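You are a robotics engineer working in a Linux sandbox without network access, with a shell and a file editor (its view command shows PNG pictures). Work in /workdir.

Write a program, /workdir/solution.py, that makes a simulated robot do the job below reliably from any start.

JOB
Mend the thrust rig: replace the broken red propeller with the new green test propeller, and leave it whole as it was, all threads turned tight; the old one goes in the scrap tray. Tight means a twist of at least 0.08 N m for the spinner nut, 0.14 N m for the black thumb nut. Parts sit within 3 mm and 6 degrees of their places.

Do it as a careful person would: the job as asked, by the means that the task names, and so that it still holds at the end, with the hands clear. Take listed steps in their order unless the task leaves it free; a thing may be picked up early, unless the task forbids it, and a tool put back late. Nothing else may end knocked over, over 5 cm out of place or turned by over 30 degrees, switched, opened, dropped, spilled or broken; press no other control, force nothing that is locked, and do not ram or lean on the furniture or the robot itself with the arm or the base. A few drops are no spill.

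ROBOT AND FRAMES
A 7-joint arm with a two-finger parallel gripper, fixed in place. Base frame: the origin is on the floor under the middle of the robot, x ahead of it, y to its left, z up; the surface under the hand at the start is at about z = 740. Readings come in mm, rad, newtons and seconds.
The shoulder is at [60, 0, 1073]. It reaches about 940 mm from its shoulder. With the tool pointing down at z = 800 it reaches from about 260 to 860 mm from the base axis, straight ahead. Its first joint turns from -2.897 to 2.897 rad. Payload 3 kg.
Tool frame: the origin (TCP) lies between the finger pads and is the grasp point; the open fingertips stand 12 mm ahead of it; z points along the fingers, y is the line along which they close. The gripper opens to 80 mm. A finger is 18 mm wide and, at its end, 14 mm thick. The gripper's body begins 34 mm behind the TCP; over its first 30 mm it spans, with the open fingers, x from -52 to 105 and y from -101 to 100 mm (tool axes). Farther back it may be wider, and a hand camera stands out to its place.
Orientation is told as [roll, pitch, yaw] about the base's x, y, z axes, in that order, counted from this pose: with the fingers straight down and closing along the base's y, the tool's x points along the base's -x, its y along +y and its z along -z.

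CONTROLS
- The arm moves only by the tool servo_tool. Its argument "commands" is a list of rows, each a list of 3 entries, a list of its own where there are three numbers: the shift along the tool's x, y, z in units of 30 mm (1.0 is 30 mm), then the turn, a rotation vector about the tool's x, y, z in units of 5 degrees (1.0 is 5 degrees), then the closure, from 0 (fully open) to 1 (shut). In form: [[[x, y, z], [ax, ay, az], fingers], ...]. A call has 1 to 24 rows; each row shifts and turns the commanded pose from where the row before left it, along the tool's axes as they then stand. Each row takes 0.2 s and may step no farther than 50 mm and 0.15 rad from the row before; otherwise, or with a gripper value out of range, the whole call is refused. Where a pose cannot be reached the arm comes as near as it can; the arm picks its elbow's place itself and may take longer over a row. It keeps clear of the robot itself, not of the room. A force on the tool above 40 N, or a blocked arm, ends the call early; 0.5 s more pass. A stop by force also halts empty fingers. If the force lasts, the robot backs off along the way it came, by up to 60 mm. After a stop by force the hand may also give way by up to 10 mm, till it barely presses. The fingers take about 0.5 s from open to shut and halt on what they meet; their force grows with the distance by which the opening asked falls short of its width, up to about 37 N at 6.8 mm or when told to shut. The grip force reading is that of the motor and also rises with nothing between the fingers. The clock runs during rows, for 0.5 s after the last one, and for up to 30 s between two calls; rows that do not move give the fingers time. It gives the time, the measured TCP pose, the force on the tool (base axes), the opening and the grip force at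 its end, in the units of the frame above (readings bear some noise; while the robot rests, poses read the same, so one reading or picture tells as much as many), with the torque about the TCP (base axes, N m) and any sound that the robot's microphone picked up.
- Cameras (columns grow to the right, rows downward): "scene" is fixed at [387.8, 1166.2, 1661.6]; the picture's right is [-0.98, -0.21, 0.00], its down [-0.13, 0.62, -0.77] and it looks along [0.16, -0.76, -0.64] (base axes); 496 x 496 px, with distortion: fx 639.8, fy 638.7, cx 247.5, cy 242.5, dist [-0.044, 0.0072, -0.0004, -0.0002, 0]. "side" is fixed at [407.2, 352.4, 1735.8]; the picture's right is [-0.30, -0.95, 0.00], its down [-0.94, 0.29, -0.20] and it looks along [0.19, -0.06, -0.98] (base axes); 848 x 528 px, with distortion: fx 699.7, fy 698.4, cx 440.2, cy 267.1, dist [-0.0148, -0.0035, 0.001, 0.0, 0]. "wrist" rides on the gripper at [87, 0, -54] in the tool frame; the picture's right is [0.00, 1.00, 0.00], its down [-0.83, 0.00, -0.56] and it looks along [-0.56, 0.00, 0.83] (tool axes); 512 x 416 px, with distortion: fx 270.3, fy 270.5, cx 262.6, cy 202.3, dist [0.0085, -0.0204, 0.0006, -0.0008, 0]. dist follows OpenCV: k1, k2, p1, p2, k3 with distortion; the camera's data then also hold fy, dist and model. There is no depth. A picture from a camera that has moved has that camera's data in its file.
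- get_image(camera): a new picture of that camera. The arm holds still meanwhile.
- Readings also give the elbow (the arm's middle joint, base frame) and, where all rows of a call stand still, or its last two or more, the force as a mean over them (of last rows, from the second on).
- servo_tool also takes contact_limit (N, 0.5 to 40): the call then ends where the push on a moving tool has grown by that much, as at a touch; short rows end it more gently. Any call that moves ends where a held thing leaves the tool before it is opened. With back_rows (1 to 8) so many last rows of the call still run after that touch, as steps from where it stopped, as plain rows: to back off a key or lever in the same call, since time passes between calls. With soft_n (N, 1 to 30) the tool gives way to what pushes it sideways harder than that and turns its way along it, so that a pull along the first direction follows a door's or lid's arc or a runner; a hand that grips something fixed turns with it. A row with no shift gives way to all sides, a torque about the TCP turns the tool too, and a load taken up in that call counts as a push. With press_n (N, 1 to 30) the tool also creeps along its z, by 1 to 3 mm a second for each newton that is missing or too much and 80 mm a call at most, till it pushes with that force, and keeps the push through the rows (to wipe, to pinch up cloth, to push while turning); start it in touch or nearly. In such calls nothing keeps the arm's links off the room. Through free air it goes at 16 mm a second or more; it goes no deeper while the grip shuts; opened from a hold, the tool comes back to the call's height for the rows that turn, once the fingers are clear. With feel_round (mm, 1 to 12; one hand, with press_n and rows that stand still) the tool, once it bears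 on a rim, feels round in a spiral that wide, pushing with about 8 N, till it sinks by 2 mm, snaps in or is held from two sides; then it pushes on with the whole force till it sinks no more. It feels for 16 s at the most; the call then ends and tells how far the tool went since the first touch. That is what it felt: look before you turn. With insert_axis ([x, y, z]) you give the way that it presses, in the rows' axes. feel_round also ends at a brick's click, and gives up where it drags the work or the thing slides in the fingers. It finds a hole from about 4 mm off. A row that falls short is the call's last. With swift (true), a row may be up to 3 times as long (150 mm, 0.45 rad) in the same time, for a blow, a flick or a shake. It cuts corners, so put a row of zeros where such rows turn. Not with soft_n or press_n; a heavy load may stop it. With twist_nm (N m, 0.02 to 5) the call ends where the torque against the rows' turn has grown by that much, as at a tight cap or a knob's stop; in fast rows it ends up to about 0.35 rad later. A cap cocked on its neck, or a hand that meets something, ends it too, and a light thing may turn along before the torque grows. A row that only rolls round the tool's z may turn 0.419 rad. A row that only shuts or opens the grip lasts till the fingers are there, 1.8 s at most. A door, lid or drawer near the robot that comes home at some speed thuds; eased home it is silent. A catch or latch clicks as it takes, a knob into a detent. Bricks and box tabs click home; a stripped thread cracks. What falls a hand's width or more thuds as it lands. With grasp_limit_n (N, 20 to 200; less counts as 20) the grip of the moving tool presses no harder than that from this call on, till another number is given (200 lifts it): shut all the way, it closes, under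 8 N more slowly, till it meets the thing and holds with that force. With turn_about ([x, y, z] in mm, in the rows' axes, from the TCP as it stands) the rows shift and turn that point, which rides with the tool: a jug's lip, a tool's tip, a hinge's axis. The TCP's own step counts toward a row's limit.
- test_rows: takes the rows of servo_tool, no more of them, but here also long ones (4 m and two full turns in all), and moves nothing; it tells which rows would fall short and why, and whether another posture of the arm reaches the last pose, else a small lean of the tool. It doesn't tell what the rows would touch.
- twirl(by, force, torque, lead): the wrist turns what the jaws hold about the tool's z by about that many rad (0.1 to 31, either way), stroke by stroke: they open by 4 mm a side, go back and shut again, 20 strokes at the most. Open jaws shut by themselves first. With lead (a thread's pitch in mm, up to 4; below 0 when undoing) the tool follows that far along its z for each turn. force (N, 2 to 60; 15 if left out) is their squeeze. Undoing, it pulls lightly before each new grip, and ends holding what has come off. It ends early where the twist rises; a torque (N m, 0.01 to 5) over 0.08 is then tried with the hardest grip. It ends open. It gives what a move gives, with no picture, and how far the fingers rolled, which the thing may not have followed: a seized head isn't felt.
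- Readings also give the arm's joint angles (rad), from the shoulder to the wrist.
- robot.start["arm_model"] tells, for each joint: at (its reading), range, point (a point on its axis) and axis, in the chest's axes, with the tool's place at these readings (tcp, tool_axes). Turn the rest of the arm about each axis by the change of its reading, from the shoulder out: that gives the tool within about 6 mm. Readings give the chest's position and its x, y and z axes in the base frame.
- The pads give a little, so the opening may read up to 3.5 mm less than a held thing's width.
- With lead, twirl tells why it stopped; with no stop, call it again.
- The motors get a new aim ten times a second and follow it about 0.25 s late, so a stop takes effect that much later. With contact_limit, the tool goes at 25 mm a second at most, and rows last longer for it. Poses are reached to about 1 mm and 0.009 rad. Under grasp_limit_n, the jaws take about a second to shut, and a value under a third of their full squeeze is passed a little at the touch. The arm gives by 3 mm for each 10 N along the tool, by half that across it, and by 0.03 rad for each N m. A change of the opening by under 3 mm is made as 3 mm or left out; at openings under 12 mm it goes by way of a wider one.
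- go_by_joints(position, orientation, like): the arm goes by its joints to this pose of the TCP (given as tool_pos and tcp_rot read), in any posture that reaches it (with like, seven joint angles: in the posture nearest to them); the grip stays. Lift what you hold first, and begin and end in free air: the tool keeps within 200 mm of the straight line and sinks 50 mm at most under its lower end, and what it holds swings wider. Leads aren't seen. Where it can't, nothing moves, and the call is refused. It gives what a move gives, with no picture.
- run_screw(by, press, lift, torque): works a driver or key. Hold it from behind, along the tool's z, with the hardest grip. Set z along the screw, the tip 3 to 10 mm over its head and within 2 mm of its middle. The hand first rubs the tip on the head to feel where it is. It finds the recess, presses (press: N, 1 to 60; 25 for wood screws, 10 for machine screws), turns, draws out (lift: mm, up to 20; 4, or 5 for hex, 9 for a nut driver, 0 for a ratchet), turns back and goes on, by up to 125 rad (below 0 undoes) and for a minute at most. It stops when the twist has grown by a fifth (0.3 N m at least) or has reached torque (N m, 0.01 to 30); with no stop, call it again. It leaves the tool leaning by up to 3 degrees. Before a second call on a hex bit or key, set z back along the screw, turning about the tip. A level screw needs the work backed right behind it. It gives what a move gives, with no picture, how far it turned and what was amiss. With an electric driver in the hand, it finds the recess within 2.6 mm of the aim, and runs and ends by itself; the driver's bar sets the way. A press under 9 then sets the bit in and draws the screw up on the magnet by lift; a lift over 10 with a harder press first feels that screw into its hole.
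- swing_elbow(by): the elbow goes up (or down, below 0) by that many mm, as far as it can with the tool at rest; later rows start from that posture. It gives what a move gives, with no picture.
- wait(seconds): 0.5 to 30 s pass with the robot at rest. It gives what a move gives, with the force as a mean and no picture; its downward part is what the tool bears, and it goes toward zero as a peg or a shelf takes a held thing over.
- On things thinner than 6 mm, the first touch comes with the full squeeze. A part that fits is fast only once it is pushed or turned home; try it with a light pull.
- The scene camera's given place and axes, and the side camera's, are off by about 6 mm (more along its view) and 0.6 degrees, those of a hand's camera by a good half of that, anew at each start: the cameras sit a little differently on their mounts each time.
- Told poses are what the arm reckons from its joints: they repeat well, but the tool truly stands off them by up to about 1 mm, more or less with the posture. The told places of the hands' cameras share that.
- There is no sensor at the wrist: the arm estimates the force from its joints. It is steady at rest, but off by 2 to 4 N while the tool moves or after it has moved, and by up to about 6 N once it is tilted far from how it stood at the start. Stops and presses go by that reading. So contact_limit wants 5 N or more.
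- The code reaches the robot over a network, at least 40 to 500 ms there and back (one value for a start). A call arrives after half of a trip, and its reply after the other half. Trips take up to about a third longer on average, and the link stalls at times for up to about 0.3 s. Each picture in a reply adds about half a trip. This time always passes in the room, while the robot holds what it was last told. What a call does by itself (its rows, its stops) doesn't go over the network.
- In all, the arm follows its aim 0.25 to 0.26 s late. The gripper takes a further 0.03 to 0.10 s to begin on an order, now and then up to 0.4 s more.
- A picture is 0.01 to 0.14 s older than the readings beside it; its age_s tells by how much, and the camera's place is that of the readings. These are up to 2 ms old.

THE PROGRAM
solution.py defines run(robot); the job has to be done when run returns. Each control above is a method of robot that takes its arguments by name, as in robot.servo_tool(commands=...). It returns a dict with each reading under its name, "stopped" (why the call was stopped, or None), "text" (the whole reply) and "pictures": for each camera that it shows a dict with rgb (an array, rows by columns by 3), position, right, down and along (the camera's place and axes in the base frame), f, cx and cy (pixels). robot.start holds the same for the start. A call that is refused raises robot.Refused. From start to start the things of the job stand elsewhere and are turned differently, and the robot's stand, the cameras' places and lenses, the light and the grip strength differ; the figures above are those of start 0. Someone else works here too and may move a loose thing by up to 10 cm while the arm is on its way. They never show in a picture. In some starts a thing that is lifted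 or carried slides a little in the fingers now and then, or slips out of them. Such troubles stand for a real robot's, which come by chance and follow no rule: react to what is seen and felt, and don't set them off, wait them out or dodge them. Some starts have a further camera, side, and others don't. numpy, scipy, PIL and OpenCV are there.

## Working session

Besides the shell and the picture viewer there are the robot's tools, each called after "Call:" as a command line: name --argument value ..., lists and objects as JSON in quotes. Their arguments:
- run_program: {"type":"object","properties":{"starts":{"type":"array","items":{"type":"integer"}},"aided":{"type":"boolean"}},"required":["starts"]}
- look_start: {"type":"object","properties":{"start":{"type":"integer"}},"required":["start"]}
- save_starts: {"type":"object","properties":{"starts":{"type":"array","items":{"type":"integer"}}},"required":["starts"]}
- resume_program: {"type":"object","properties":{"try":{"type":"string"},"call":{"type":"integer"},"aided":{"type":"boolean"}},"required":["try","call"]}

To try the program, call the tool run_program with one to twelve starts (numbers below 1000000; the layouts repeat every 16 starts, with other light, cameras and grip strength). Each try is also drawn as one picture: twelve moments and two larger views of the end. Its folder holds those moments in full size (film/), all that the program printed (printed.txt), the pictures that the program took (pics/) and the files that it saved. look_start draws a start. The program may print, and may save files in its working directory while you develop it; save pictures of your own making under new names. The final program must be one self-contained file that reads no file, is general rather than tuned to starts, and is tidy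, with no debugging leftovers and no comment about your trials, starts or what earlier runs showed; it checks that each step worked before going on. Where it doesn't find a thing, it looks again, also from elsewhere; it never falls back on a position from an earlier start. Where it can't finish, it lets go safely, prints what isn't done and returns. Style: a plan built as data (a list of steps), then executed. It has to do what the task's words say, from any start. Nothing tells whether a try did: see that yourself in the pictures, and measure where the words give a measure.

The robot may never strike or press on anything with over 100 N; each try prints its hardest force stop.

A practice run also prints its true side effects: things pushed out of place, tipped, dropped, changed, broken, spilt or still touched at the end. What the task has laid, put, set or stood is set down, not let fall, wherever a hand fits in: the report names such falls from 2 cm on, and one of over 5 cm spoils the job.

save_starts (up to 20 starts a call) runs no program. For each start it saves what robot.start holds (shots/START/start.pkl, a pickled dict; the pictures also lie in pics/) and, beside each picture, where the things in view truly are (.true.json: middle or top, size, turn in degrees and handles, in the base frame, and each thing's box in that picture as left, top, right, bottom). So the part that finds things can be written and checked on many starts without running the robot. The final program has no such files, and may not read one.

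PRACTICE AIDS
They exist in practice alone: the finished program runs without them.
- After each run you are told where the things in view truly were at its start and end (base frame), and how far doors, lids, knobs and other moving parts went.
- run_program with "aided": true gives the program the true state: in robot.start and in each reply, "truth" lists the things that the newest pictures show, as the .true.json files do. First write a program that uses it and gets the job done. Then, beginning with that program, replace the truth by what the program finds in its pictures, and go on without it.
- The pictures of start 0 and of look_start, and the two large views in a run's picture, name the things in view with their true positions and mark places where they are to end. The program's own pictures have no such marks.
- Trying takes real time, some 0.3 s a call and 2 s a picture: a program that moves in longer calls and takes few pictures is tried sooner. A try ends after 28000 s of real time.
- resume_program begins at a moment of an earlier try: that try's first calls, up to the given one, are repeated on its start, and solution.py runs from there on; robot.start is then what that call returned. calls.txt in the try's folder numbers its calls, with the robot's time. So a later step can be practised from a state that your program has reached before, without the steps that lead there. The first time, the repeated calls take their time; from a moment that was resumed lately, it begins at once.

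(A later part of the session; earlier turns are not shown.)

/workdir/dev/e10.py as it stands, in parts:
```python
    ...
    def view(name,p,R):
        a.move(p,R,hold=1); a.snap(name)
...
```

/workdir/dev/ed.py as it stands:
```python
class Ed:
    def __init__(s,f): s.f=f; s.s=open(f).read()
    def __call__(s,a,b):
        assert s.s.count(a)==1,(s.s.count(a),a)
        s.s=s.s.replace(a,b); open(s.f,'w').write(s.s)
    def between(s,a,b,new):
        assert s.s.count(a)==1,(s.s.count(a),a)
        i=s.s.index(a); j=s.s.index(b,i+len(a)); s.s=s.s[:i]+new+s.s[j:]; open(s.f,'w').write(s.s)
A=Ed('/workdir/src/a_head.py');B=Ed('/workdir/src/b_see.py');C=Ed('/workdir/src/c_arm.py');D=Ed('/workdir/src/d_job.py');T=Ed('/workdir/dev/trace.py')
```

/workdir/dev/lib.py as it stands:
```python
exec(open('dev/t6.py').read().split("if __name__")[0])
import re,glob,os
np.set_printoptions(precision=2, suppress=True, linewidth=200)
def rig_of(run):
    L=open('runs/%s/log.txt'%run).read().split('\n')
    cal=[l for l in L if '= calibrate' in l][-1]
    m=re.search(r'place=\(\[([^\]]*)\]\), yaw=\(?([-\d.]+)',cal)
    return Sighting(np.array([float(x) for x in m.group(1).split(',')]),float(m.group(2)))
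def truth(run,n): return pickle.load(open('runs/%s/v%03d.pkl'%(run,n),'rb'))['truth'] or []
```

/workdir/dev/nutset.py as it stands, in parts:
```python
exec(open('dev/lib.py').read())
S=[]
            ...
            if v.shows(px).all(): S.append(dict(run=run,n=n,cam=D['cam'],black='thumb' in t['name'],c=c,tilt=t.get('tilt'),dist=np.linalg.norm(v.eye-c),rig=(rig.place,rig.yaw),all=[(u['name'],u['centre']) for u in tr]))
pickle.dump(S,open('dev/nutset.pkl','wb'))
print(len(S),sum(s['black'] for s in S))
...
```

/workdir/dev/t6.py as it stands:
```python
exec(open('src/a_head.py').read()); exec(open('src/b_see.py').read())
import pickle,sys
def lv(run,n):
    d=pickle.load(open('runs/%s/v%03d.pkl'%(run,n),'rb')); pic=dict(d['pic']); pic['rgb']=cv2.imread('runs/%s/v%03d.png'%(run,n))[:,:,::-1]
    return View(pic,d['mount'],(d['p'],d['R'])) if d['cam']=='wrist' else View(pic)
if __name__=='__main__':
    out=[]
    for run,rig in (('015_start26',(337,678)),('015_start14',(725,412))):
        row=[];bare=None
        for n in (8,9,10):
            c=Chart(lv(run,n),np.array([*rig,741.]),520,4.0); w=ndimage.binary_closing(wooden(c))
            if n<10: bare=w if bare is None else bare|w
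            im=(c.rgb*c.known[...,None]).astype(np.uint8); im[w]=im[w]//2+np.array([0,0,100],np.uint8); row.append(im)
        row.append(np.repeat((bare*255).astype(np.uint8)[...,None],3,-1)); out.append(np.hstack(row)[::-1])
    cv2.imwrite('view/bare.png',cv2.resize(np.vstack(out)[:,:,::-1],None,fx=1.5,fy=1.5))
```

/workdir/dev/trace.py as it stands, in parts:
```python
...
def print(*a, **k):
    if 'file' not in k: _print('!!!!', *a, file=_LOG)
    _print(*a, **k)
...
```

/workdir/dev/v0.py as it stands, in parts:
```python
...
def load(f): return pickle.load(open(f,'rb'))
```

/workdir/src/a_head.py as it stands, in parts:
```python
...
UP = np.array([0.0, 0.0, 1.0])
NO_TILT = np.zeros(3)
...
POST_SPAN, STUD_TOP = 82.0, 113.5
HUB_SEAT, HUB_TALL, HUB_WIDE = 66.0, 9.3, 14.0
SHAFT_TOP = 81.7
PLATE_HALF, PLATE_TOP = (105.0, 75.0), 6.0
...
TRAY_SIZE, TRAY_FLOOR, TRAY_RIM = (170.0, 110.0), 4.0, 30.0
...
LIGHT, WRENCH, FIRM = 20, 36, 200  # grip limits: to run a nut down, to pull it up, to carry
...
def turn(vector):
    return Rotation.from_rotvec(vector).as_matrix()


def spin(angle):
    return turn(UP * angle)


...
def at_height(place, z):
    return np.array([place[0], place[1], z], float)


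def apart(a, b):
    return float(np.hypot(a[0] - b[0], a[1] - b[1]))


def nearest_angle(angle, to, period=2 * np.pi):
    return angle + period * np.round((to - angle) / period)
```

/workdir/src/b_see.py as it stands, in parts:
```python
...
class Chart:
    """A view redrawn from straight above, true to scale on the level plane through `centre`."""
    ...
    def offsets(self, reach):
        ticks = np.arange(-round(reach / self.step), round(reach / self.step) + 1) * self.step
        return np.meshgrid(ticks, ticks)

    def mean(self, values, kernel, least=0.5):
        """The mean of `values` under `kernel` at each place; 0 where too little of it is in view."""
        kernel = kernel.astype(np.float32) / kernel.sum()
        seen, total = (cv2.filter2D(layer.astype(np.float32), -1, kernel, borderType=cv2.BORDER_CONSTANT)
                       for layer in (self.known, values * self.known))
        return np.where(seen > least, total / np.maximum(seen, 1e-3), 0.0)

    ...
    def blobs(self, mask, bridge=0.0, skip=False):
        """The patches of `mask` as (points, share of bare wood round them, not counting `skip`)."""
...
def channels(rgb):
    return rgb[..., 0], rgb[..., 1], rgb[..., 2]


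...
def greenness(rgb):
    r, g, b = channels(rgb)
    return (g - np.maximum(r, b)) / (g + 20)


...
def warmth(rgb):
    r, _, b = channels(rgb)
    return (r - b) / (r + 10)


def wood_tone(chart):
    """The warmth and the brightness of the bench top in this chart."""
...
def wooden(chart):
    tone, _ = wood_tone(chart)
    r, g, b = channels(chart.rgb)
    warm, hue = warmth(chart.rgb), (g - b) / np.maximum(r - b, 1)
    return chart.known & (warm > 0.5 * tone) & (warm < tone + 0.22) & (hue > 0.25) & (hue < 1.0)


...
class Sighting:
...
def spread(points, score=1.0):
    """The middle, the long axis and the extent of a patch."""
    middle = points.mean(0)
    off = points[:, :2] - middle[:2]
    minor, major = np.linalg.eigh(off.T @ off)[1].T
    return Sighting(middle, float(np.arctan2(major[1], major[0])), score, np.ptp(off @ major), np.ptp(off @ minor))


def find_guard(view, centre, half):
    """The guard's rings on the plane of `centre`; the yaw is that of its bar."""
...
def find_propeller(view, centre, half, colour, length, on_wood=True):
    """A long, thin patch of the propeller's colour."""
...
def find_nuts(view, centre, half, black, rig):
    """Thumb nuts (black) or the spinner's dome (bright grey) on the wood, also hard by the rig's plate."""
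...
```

View /workdir/view/a.png

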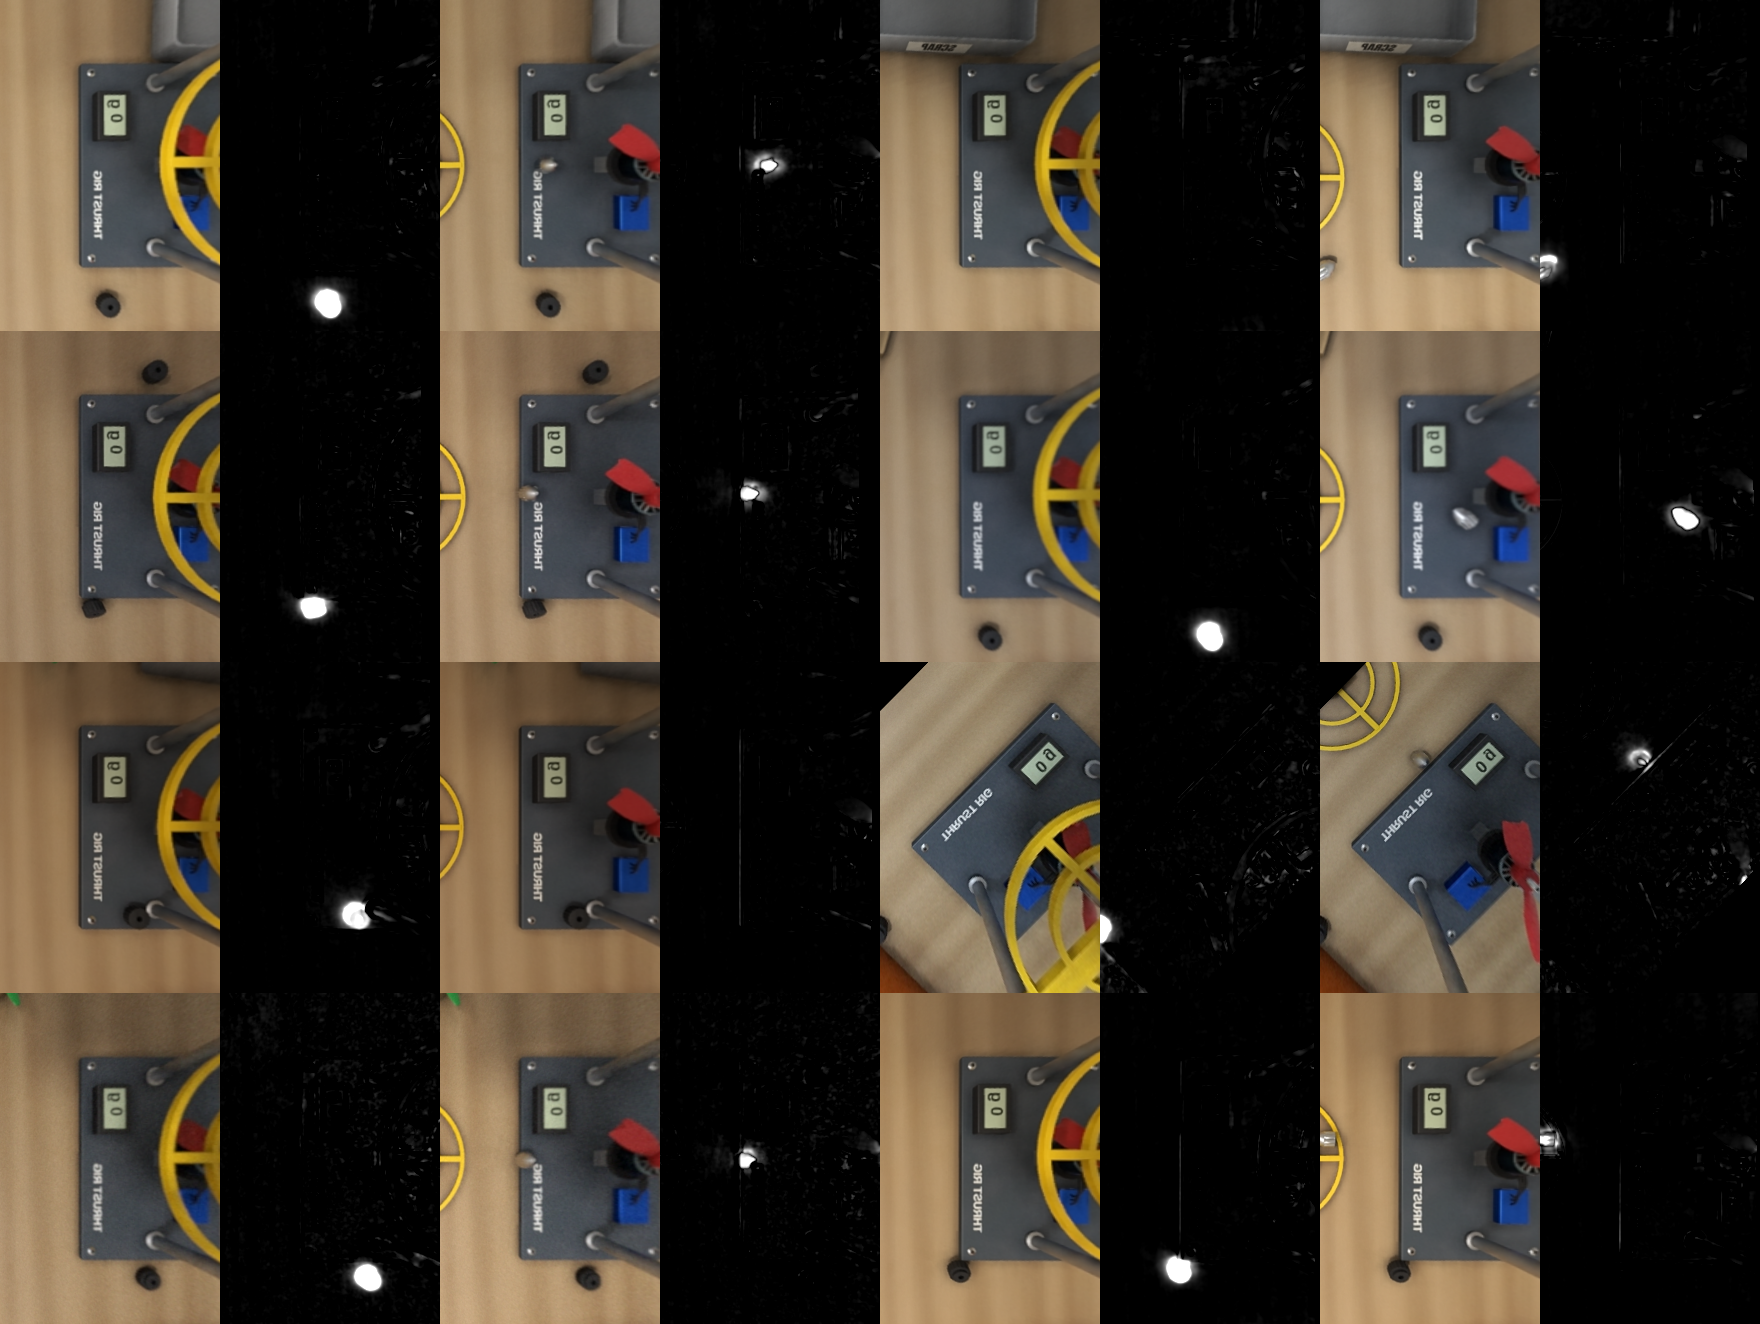

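```bash
cd /workdir && rm -rf /tmp/src_017 && cp -r src /tmp/src_017 && cat > /tmp/e3.py <<'E'
exec(open('dev/ed.py').read())
A("PLATE_HALF, PLATE_TOP = (105.0, 75.0), 6.0\n","PLATE_HALF, PLATE_TOP = (72.0, 105.0), 6.0\n")
A.between("# The hand.\n","LIGHT, WRENCH",'''# Upright solids: the middle's x and y, half length, half width, rounding, bottom, top. The rig's x points to its back.
FITTINGS = [(0, 0, *PLATE_HALF, 0, 0, PLATE_TOP),
            (-46, -45, 17, 25, 0, 0, 17), (29, 0, 39, 8, 0, 0, 42), (36, 49, 15, 19, 0, 0, 14),
            (0, 0, 0, 0, 19, 28, 46), (0, 0, 0, 0, 15, 46, HUB_SEAT), (0, 0, 0, 0, 3, HUB_SEAT, SHAFT_TOP),
            (0, POST_SPAN, 0, 0, 6.5, 0, STUD_TOP), (0, -POST_SPAN, 0, 0, 6.5, 0, STUD_TOP)]
TRAY_WALLS = ([(side * TRAY_SIZE[0] / 2, 0, 0, TRAY_SIZE[1] / 2, 2, 0, TRAY_RIM) for side in (1, -1)]
              + [(0, side * TRAY_SIZE[1] / 2, TRAY_SIZE[0] / 2, 0, 2, 0, TRAY_RIM) for side in (1, -1)])

# The hand, as boxes in its own frame that reach back without end: x from and to, y from and to, the front's z.
HAND = [(-22, 22, -103, 103, -34), (-53, -22, -18, 18, -43), (22, 70, -8, 8, -68), (70, 106, -15, 15, -48),
        (-47, 47, -103, 47, -108), (-110, 110, -110, 110, -148)]
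TIP = 12.0                         # fingertips ahead of the TCP
PITCH_RANGE = (-0.7, 0.52)         # how far the hand can lean back and ahead with its fingers on the bench
''')
A("PITCH = 0.8\n","LEAD = 0.8                         # of all three threads\n")
A('''def nearest_angle(angle, to, period=2 * np.pi):
    return angle + period * np.round((to - angle) / period)
''','''def nearest_angle(angle, to, period=2 * np.pi):
    return angle + period * np.round((to - angle) / period)


def fill(solids, foot=(0, 0, 0), yaw=0.0):
    """Points all through these solids, set up at `foot`."""
    points = []
    for x, y, long, wide, rounding, bottom, top in solids:
        spans = (-long - rounding, long + rounding), (-wide - rounding, wide + rounding), (bottom, top)
        ticks = [np.linspace(low, high, int((high - low) / 5) + 2) for low, high in spans]
        grid = np.stack(np.meshgrid(*ticks), -1).reshape(-1, 3)
        beyond = np.linalg.norm(np.maximum(np.abs(grid[:, :2]) - (long, wide), 0), axis=1)
        points.append(grid[beyond <= rounding + 1.5] + (x, y, 0))
    return np.concatenate(points) @ spin(yaw).T + foot
''')
B('''    """A view redrawn from straight above, true to scale on the level plane through `centre`."""

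    def __init__(self, view, centre, half, step, past_fingers=False):
        self.step = step
        ticks = np.arange(-half, half + step / 2, step)
        x, y = np.meshgrid(centre[0] + ticks, centre[1] + ticks)
        self.points = np.stack([x, y, np.full_like(x, centre[2])], -1)
''','''    """A view redrawn from straight above, true to scale on the plane through `centre`."""

    def __init__(self, view, centre, half, step, past_fingers=False, tilt=NO_TILT):
        self.step, self.eye = step, view.eye
        ticks = np.arange(-half, half + step / 2, step)
        self.points = centre + np.stack(np.meshgrid(ticks, ticks), -1) @ turn(tilt).T[:2]
''')
B('''    def peak(self, score):''','''    def hidden_by(self, points, margin=5.0):
        """Where these points, and all within `margin` of them, show in a level chart."""
        corner, rays = self.points[0, 0], points[points[:, 2] < self.eye[2] - 10] - self.eye
        cells = np.round((self.eye + rays * (corner[2] - self.eye[2]) / rays[:, 2:] - corner) / self.step).astype(int)
        cells = cells[((cells >= 0) & (cells < len(self.points))).all(1)]
        if not len(cells):
            return np.zeros_like(self.known)
        free = np.ones_like(self.known)
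        free[cells[:, 1], cells[:, 0]] = False
        return ndimage.distance_transform_edt(free) * self.step < margin

    def peak(self, score):''')
B("        cells = cells[((cells >= 0) & (cells < len(self.points))).all(1)]","        cells = cells[((cells[:, :2] >= 0) & (cells[:, :2] < len(self.points))).all(1)]")
B("if (own & mask[box]).sum() * self.step ** 2 >= 25:","if (own & mask[box]).sum() * self.step ** 2 >= 18:")
B('''    width: float = 0.0
''','''    width: float = 0.0
    tilt: np.ndarray = None
''')
B('''def find_guard(view, centre, half):
    """The guard's rings on the plane of `centre`; the yaw is that of its bar."""
    chart = Chart(view, centre, half + 90, 2.0, past_fingers=True)''','''def find_guard(view, centre, half, tilt=NO_TILT):
    """The guard's rings on the plane of `centre`; the yaw is that of its bar."""
    chart = Chart(view, centre, half + 90, 2.0, past_fingers=True, tilt=tilt)''')
B("return Sighting(place, float(angles[np.argmax(bars)]), score)","return Sighting(place, float(angles[np.argmax(bars)]), score, tilt=tilt)")
B.between("def find_propeller(","def find_hole",'''def find_propeller(view, centre, half, colour, length, rig):
    """A long, thin patch of the propeller's colour; a green one must lie on wood or at the rig."""
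    chart = Chart(view, centre, half + 70, max(half / 250, 0.7))
    for least in (0.15, 0.3, 0.45):
        found = [spread(points, wood) for points, wood in chart.blobs(colour(chart.rgb) > least, bridge=7)]
        found = [one for one in found if 0.75 < one.length / length < 1.3 and one.width < 36
                 and (one.score > 0.55 or colour is redness or apart(one.place, rig) < 140)]
        if found:
            return min(found, key=lambda one: abs(one.length / length - 1) - one.score)
    return None


''')
B.between("def find_nuts(","# ------------",'''def find_nuts(view, centre, half, black, solids):
    """Thumb nuts (black) or the spinner (shiny): small patches that are greyer than the wood round them."""
    chart = Chart(view, centre, half + 25, max(half / 300, 0.5))
    rgb = ndimage.gaussian_filter(chart.rgb, (0.6 / chart.step, 0.6 / chart.step, 0))
    hidden = chart.hidden_by(solids)
    wood = wooden(chart) & ~hidden & (rgb[..., 0] > 0.4 * wood_tone(chart)[1])
    near_wood = np.hypot(*chart.offsets(30)) < 30
    ground = np.stack([chart.mean(layer * wood, near_wood, 0.1) for layer in channels(rgb)], -1)
    ground /= np.maximum(chart.mean(wood, near_wood, 0.1), 0.05)[..., None]
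    grey = 1 - warmth(rgb) / np.maximum(warmth(ground), 0.1)
    level = rgb[..., 1] / np.maximum(ground[..., 1], 10)
    mask = ~hidden & (rgb[..., 2] - rgb[..., 1] < 0.2 * rgb.max(-1) + 6) & (greenness(rgb) < 0.12)
    if black:
        mask &= ((grey > 0.45) & (level < 0.72)) | (level < 0.25)
        mask = ndimage.binary_opening(mask, np.hypot(*chart.offsets(3)) <= 3)
    else:
        mask &= (grey > 0.28) & (level > 0.66)
    narrowest, widest, longest = (11, 27, 40) if black else (4, 22, 32)
    found = [(spread(points, wood), len(points) * chart.step ** 2) for points, wood in chart.blobs(mask, skip=hidden)]
    return [one for one, area in found if one.score > 0.6 and narrowest < one.width < widest and one.length < longest
            and area > 0.55 * one.width * one.length]


def find_change(before, after, centre, gone):
    """Where a nut has come to lie between two pictures from one place; `gone` are points where it was."""
    old, new = (Chart(view, centre, 380, 1.25) for view in (before, after))
    known = old.known & new.known & ~new.hidden_by(gone, 10)
    was, now = (np.log(ndimage.gaussian_filter(chart.rgb, (0.8, 0.8, 0)) + 20) for chart in (old, new))
    now -= np.median((now - was)[known], axis=0)
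    low, high = ndimage.minimum_filter(was, (5, 5, 1)), ndimage.maximum_filter(was, (5, 5, 1))
    change = np.clip(np.maximum(low - now, now - high).max(-1), 0, 0.4) * known
    radius = np.hypot(*new.offsets(32))
    place, score = new.peak(new.mean(change, radius < 10) - 3 * new.mean(change, (radius > 20) & (radius < 32), 0.2))
    return Sighting(place, score=score) if score > 0.07 else None


''')
E
python /tmp/e3.py && python dev/nutset.py && cat > dev/t7.py <<'E'
exec(open('dev/lib.py').read())
from multiprocessing import Pool
S=pickle.load(open('dev/nutset.pkl','rb'))
def cloud(s,T):
    place,yaw=s['rig']; away=nearest_angle(yaw+np.pi/2,np.arctan2(place[1],place[0]-60),np.pi)
    P=[fill(FITTINGS,at_height(place,740),away)]
    for t in T:
        if 'centre' not in t or np.linalg.norm(np.array(t['centre'])-s['c'])<1: continue
        c=np.array(t['centre'],float); y=np.radians(t['yaw'])
        if 'guard' in t['name']: P.append(fill([(0,0,0,0,70,0,5),(0,0,83,0,8,0,5),(0,0,8,0,9,0,22)],c-UP*11,y))
        if 'thumb' in t['name']: P.append(fill([(0,0,0,0,10,0,12)],c-UP*6))
        if 'spinner' in t['name']: P.append(fill([(0,0,0,0,7.5,0,21)],c-UP*10))
        if 'tray' in t['name']: P.append(fill(TRAY_WALLS,at_height(c,740),y))
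    return np.concatenate(P)
def one(s):
    v=lv(s['run'],s['n']); c=at_height(s['c'],740+(8 if s['black'] else 15))
    half=600 if s['cam']!='wrist' else 40 if s['dist']<190 else 130 if s['dist']<330 else 350
    f=find_nuts(v,c,half,s['black'],cloud(s,truth(s['run'],s['n'])))
    tol=9 if s['cam']=='wrist' else 22
    hit=[o for o in f if apart(o.place,c)<tol]
    fp=[o for o in f if all(apart(o.place,u[1])>tol+6 for u in s['all'])]
    return s,half,(apart(hit[0].place,c),hit[0].width,hit[0].length,hit[0].score) if hit else None,fp
if __name__=='__main__':
    R=Pool(8).map(one,S); ims=[]
    for black in (0,1):
        for half in (40,130,350,600):
            Q=[r for r in R if r[0]['black']==black and r[1]==half]; H=np.array([r[2] for r in Q if r[2]])
            if len(H): print(black,half,'n',len(Q),'hit',len(H),'fp',sum(len(r[3]) for r in Q),'err',H[:,0].mean().round(1),H[:,0].max().round(1),'w',H[:,1].min().round(),H[:,1].max().round(),'l',H[:,2].min().round(),H[:,2].max().round(),'wood',H[:,3].min().round(2))
    for s,half,hit,fp in R:
        for kind,p in ([('miss',s['c'])] if not hit and half<350 else [])+[('fp',o.place) for o in fp if half<350]:
            im=Chart(lv(s['run'],s['n']),p,36,0.5).rgb.astype(np.uint8)[:144,:144].copy()
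            cv2.putText(im,'%s %d %s %d'%(kind,s['black'],s['run'][1:3]+'_'+s['run'][9:],s['n']),(2,12),0,.4,(255,0,255),1); ims.append(im)
    ims=ims[:48]
    while len(ims)%12 or not ims: ims.append(np.zeros((144,144,3),np.uint8))
    cv2.imwrite('view/a.png',np.vstack([np.hstack(ims[i:i+12]) for i in range(0,len(ims),12)])[:,:,::-1])
E
time python dev/t7.py
```

```text
406 322
0 40 n 15 hit 13 fp 0 err 1.2 2.5 w 10.0 12.0 l 16.0 20.0 wood 0.78
0 130 n 52 hit 39 fp 3 err 1.7 8.9 w 5.0 19.0 l 8.0 25.0 wood 0.86
0 350 n 10 hit 7 fp 0 err 2.1 6.8 w 7.0 11.0 l 11.0 17.0 wood 1.0
0 600 n 7 hit 2 fp 22 err 5.4 6.5 w 8.0 9.0 l 10.0 13.0 wood 1.0
1 40 n 67 hit 67 fp 0 err 1.3 3.5 w 18.0 21.0 l 20.0 32.0 wood 0.77
1 130 n 157 hit 155 fp 0 err 0.9 3.8 w 14.0 21.0 l 19.0 31.0 wood 0.7
1 350 n 71 hit 71 fp 6 err 1.3 4.3 w 14.0 19.0 l 16.0 30.0 wood 0.81
1 600 n 27 hit 20 fp 18 err 5.3 10.1 w 13.0 17.0 l 16.0 21.0 wood 0.81
real	1m37.238s
user	3m2.454s
sys	0m8.387s
```

View /workdir/view/a.png

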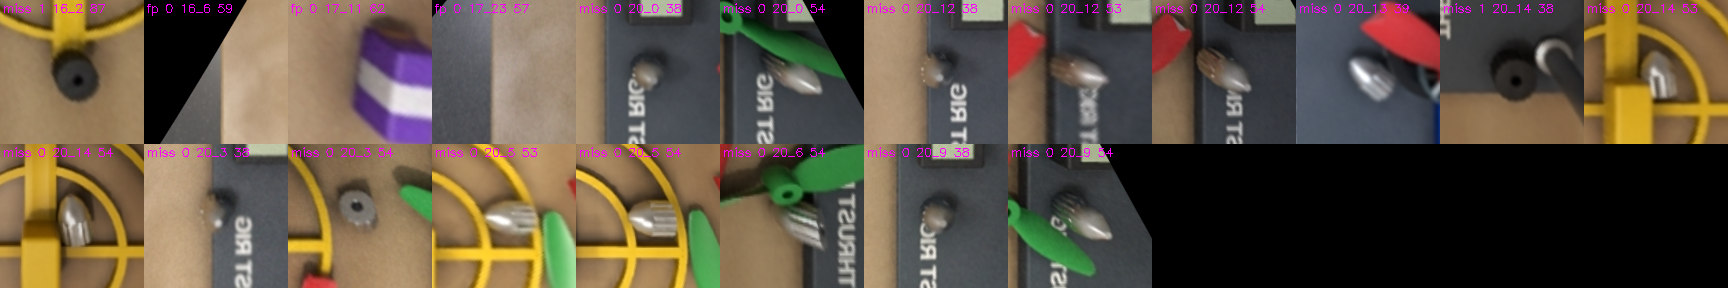

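```bash
cd /workdir; ls; ls dev src runs; wc -l src/*
```

```text
__pycache__
dev
pics
runs
shots
solution.py
src
start0
view
dev:
around.sh
base.py
build.sh
drops.py
e1.py
e10.py
e2.py
e3.py
e4.py
e5.py
e6.py
e7.py
e8.py
e9.py
ed.py
lib.py
mont.py
mounts.pkl
nutset.pkl
nutset.py
ops.py
seg.sh
slides.py
t1.py
t2.py
t3.py
t4.py
t5.py
t6.py
t7.py
trace.py
v0.py
x1.py
x2.py
x3.py
x4.py
x5.py

runs:
002_start0
003_start0
004_start2
005_start0
005_start2
006_start0
007_start0
008_start0
009_start0
010_start0
010_start2
010_start3
011_start16
011_start17
011_start18
011_start19
011_start24
011_start25
011_start26
011_start29
012_start0
012_start14
012_start26
012_start3
013_start14
014_start14
015_start0
015_start14
015_start26
015_start3
016_start1
016_start11
016_start12
016_start13
016_start15
016_start2
016_start26
016_start5
016_start6
016_start7
016_start8
016_start9
017_start10
017_start11
017_start15
017_start2
017_start20
017_start21
017_start22
017_start23
017_start27
017_start4
017_start7
017_start8
018_start0
019_start0
020_start0
020_start1
020_start12
020_start13
020_start14
020_start26
020_start3
020_start5
020_start6
020_start9
021_start9
022_start9

src:
a_head.py
b_see.py
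c_arm.py
d_job.py
   89 src/a_head.py
  352 src/b_see.py
  178 src/c_arm.py
  831 src/d_job.py
 1450 total
```

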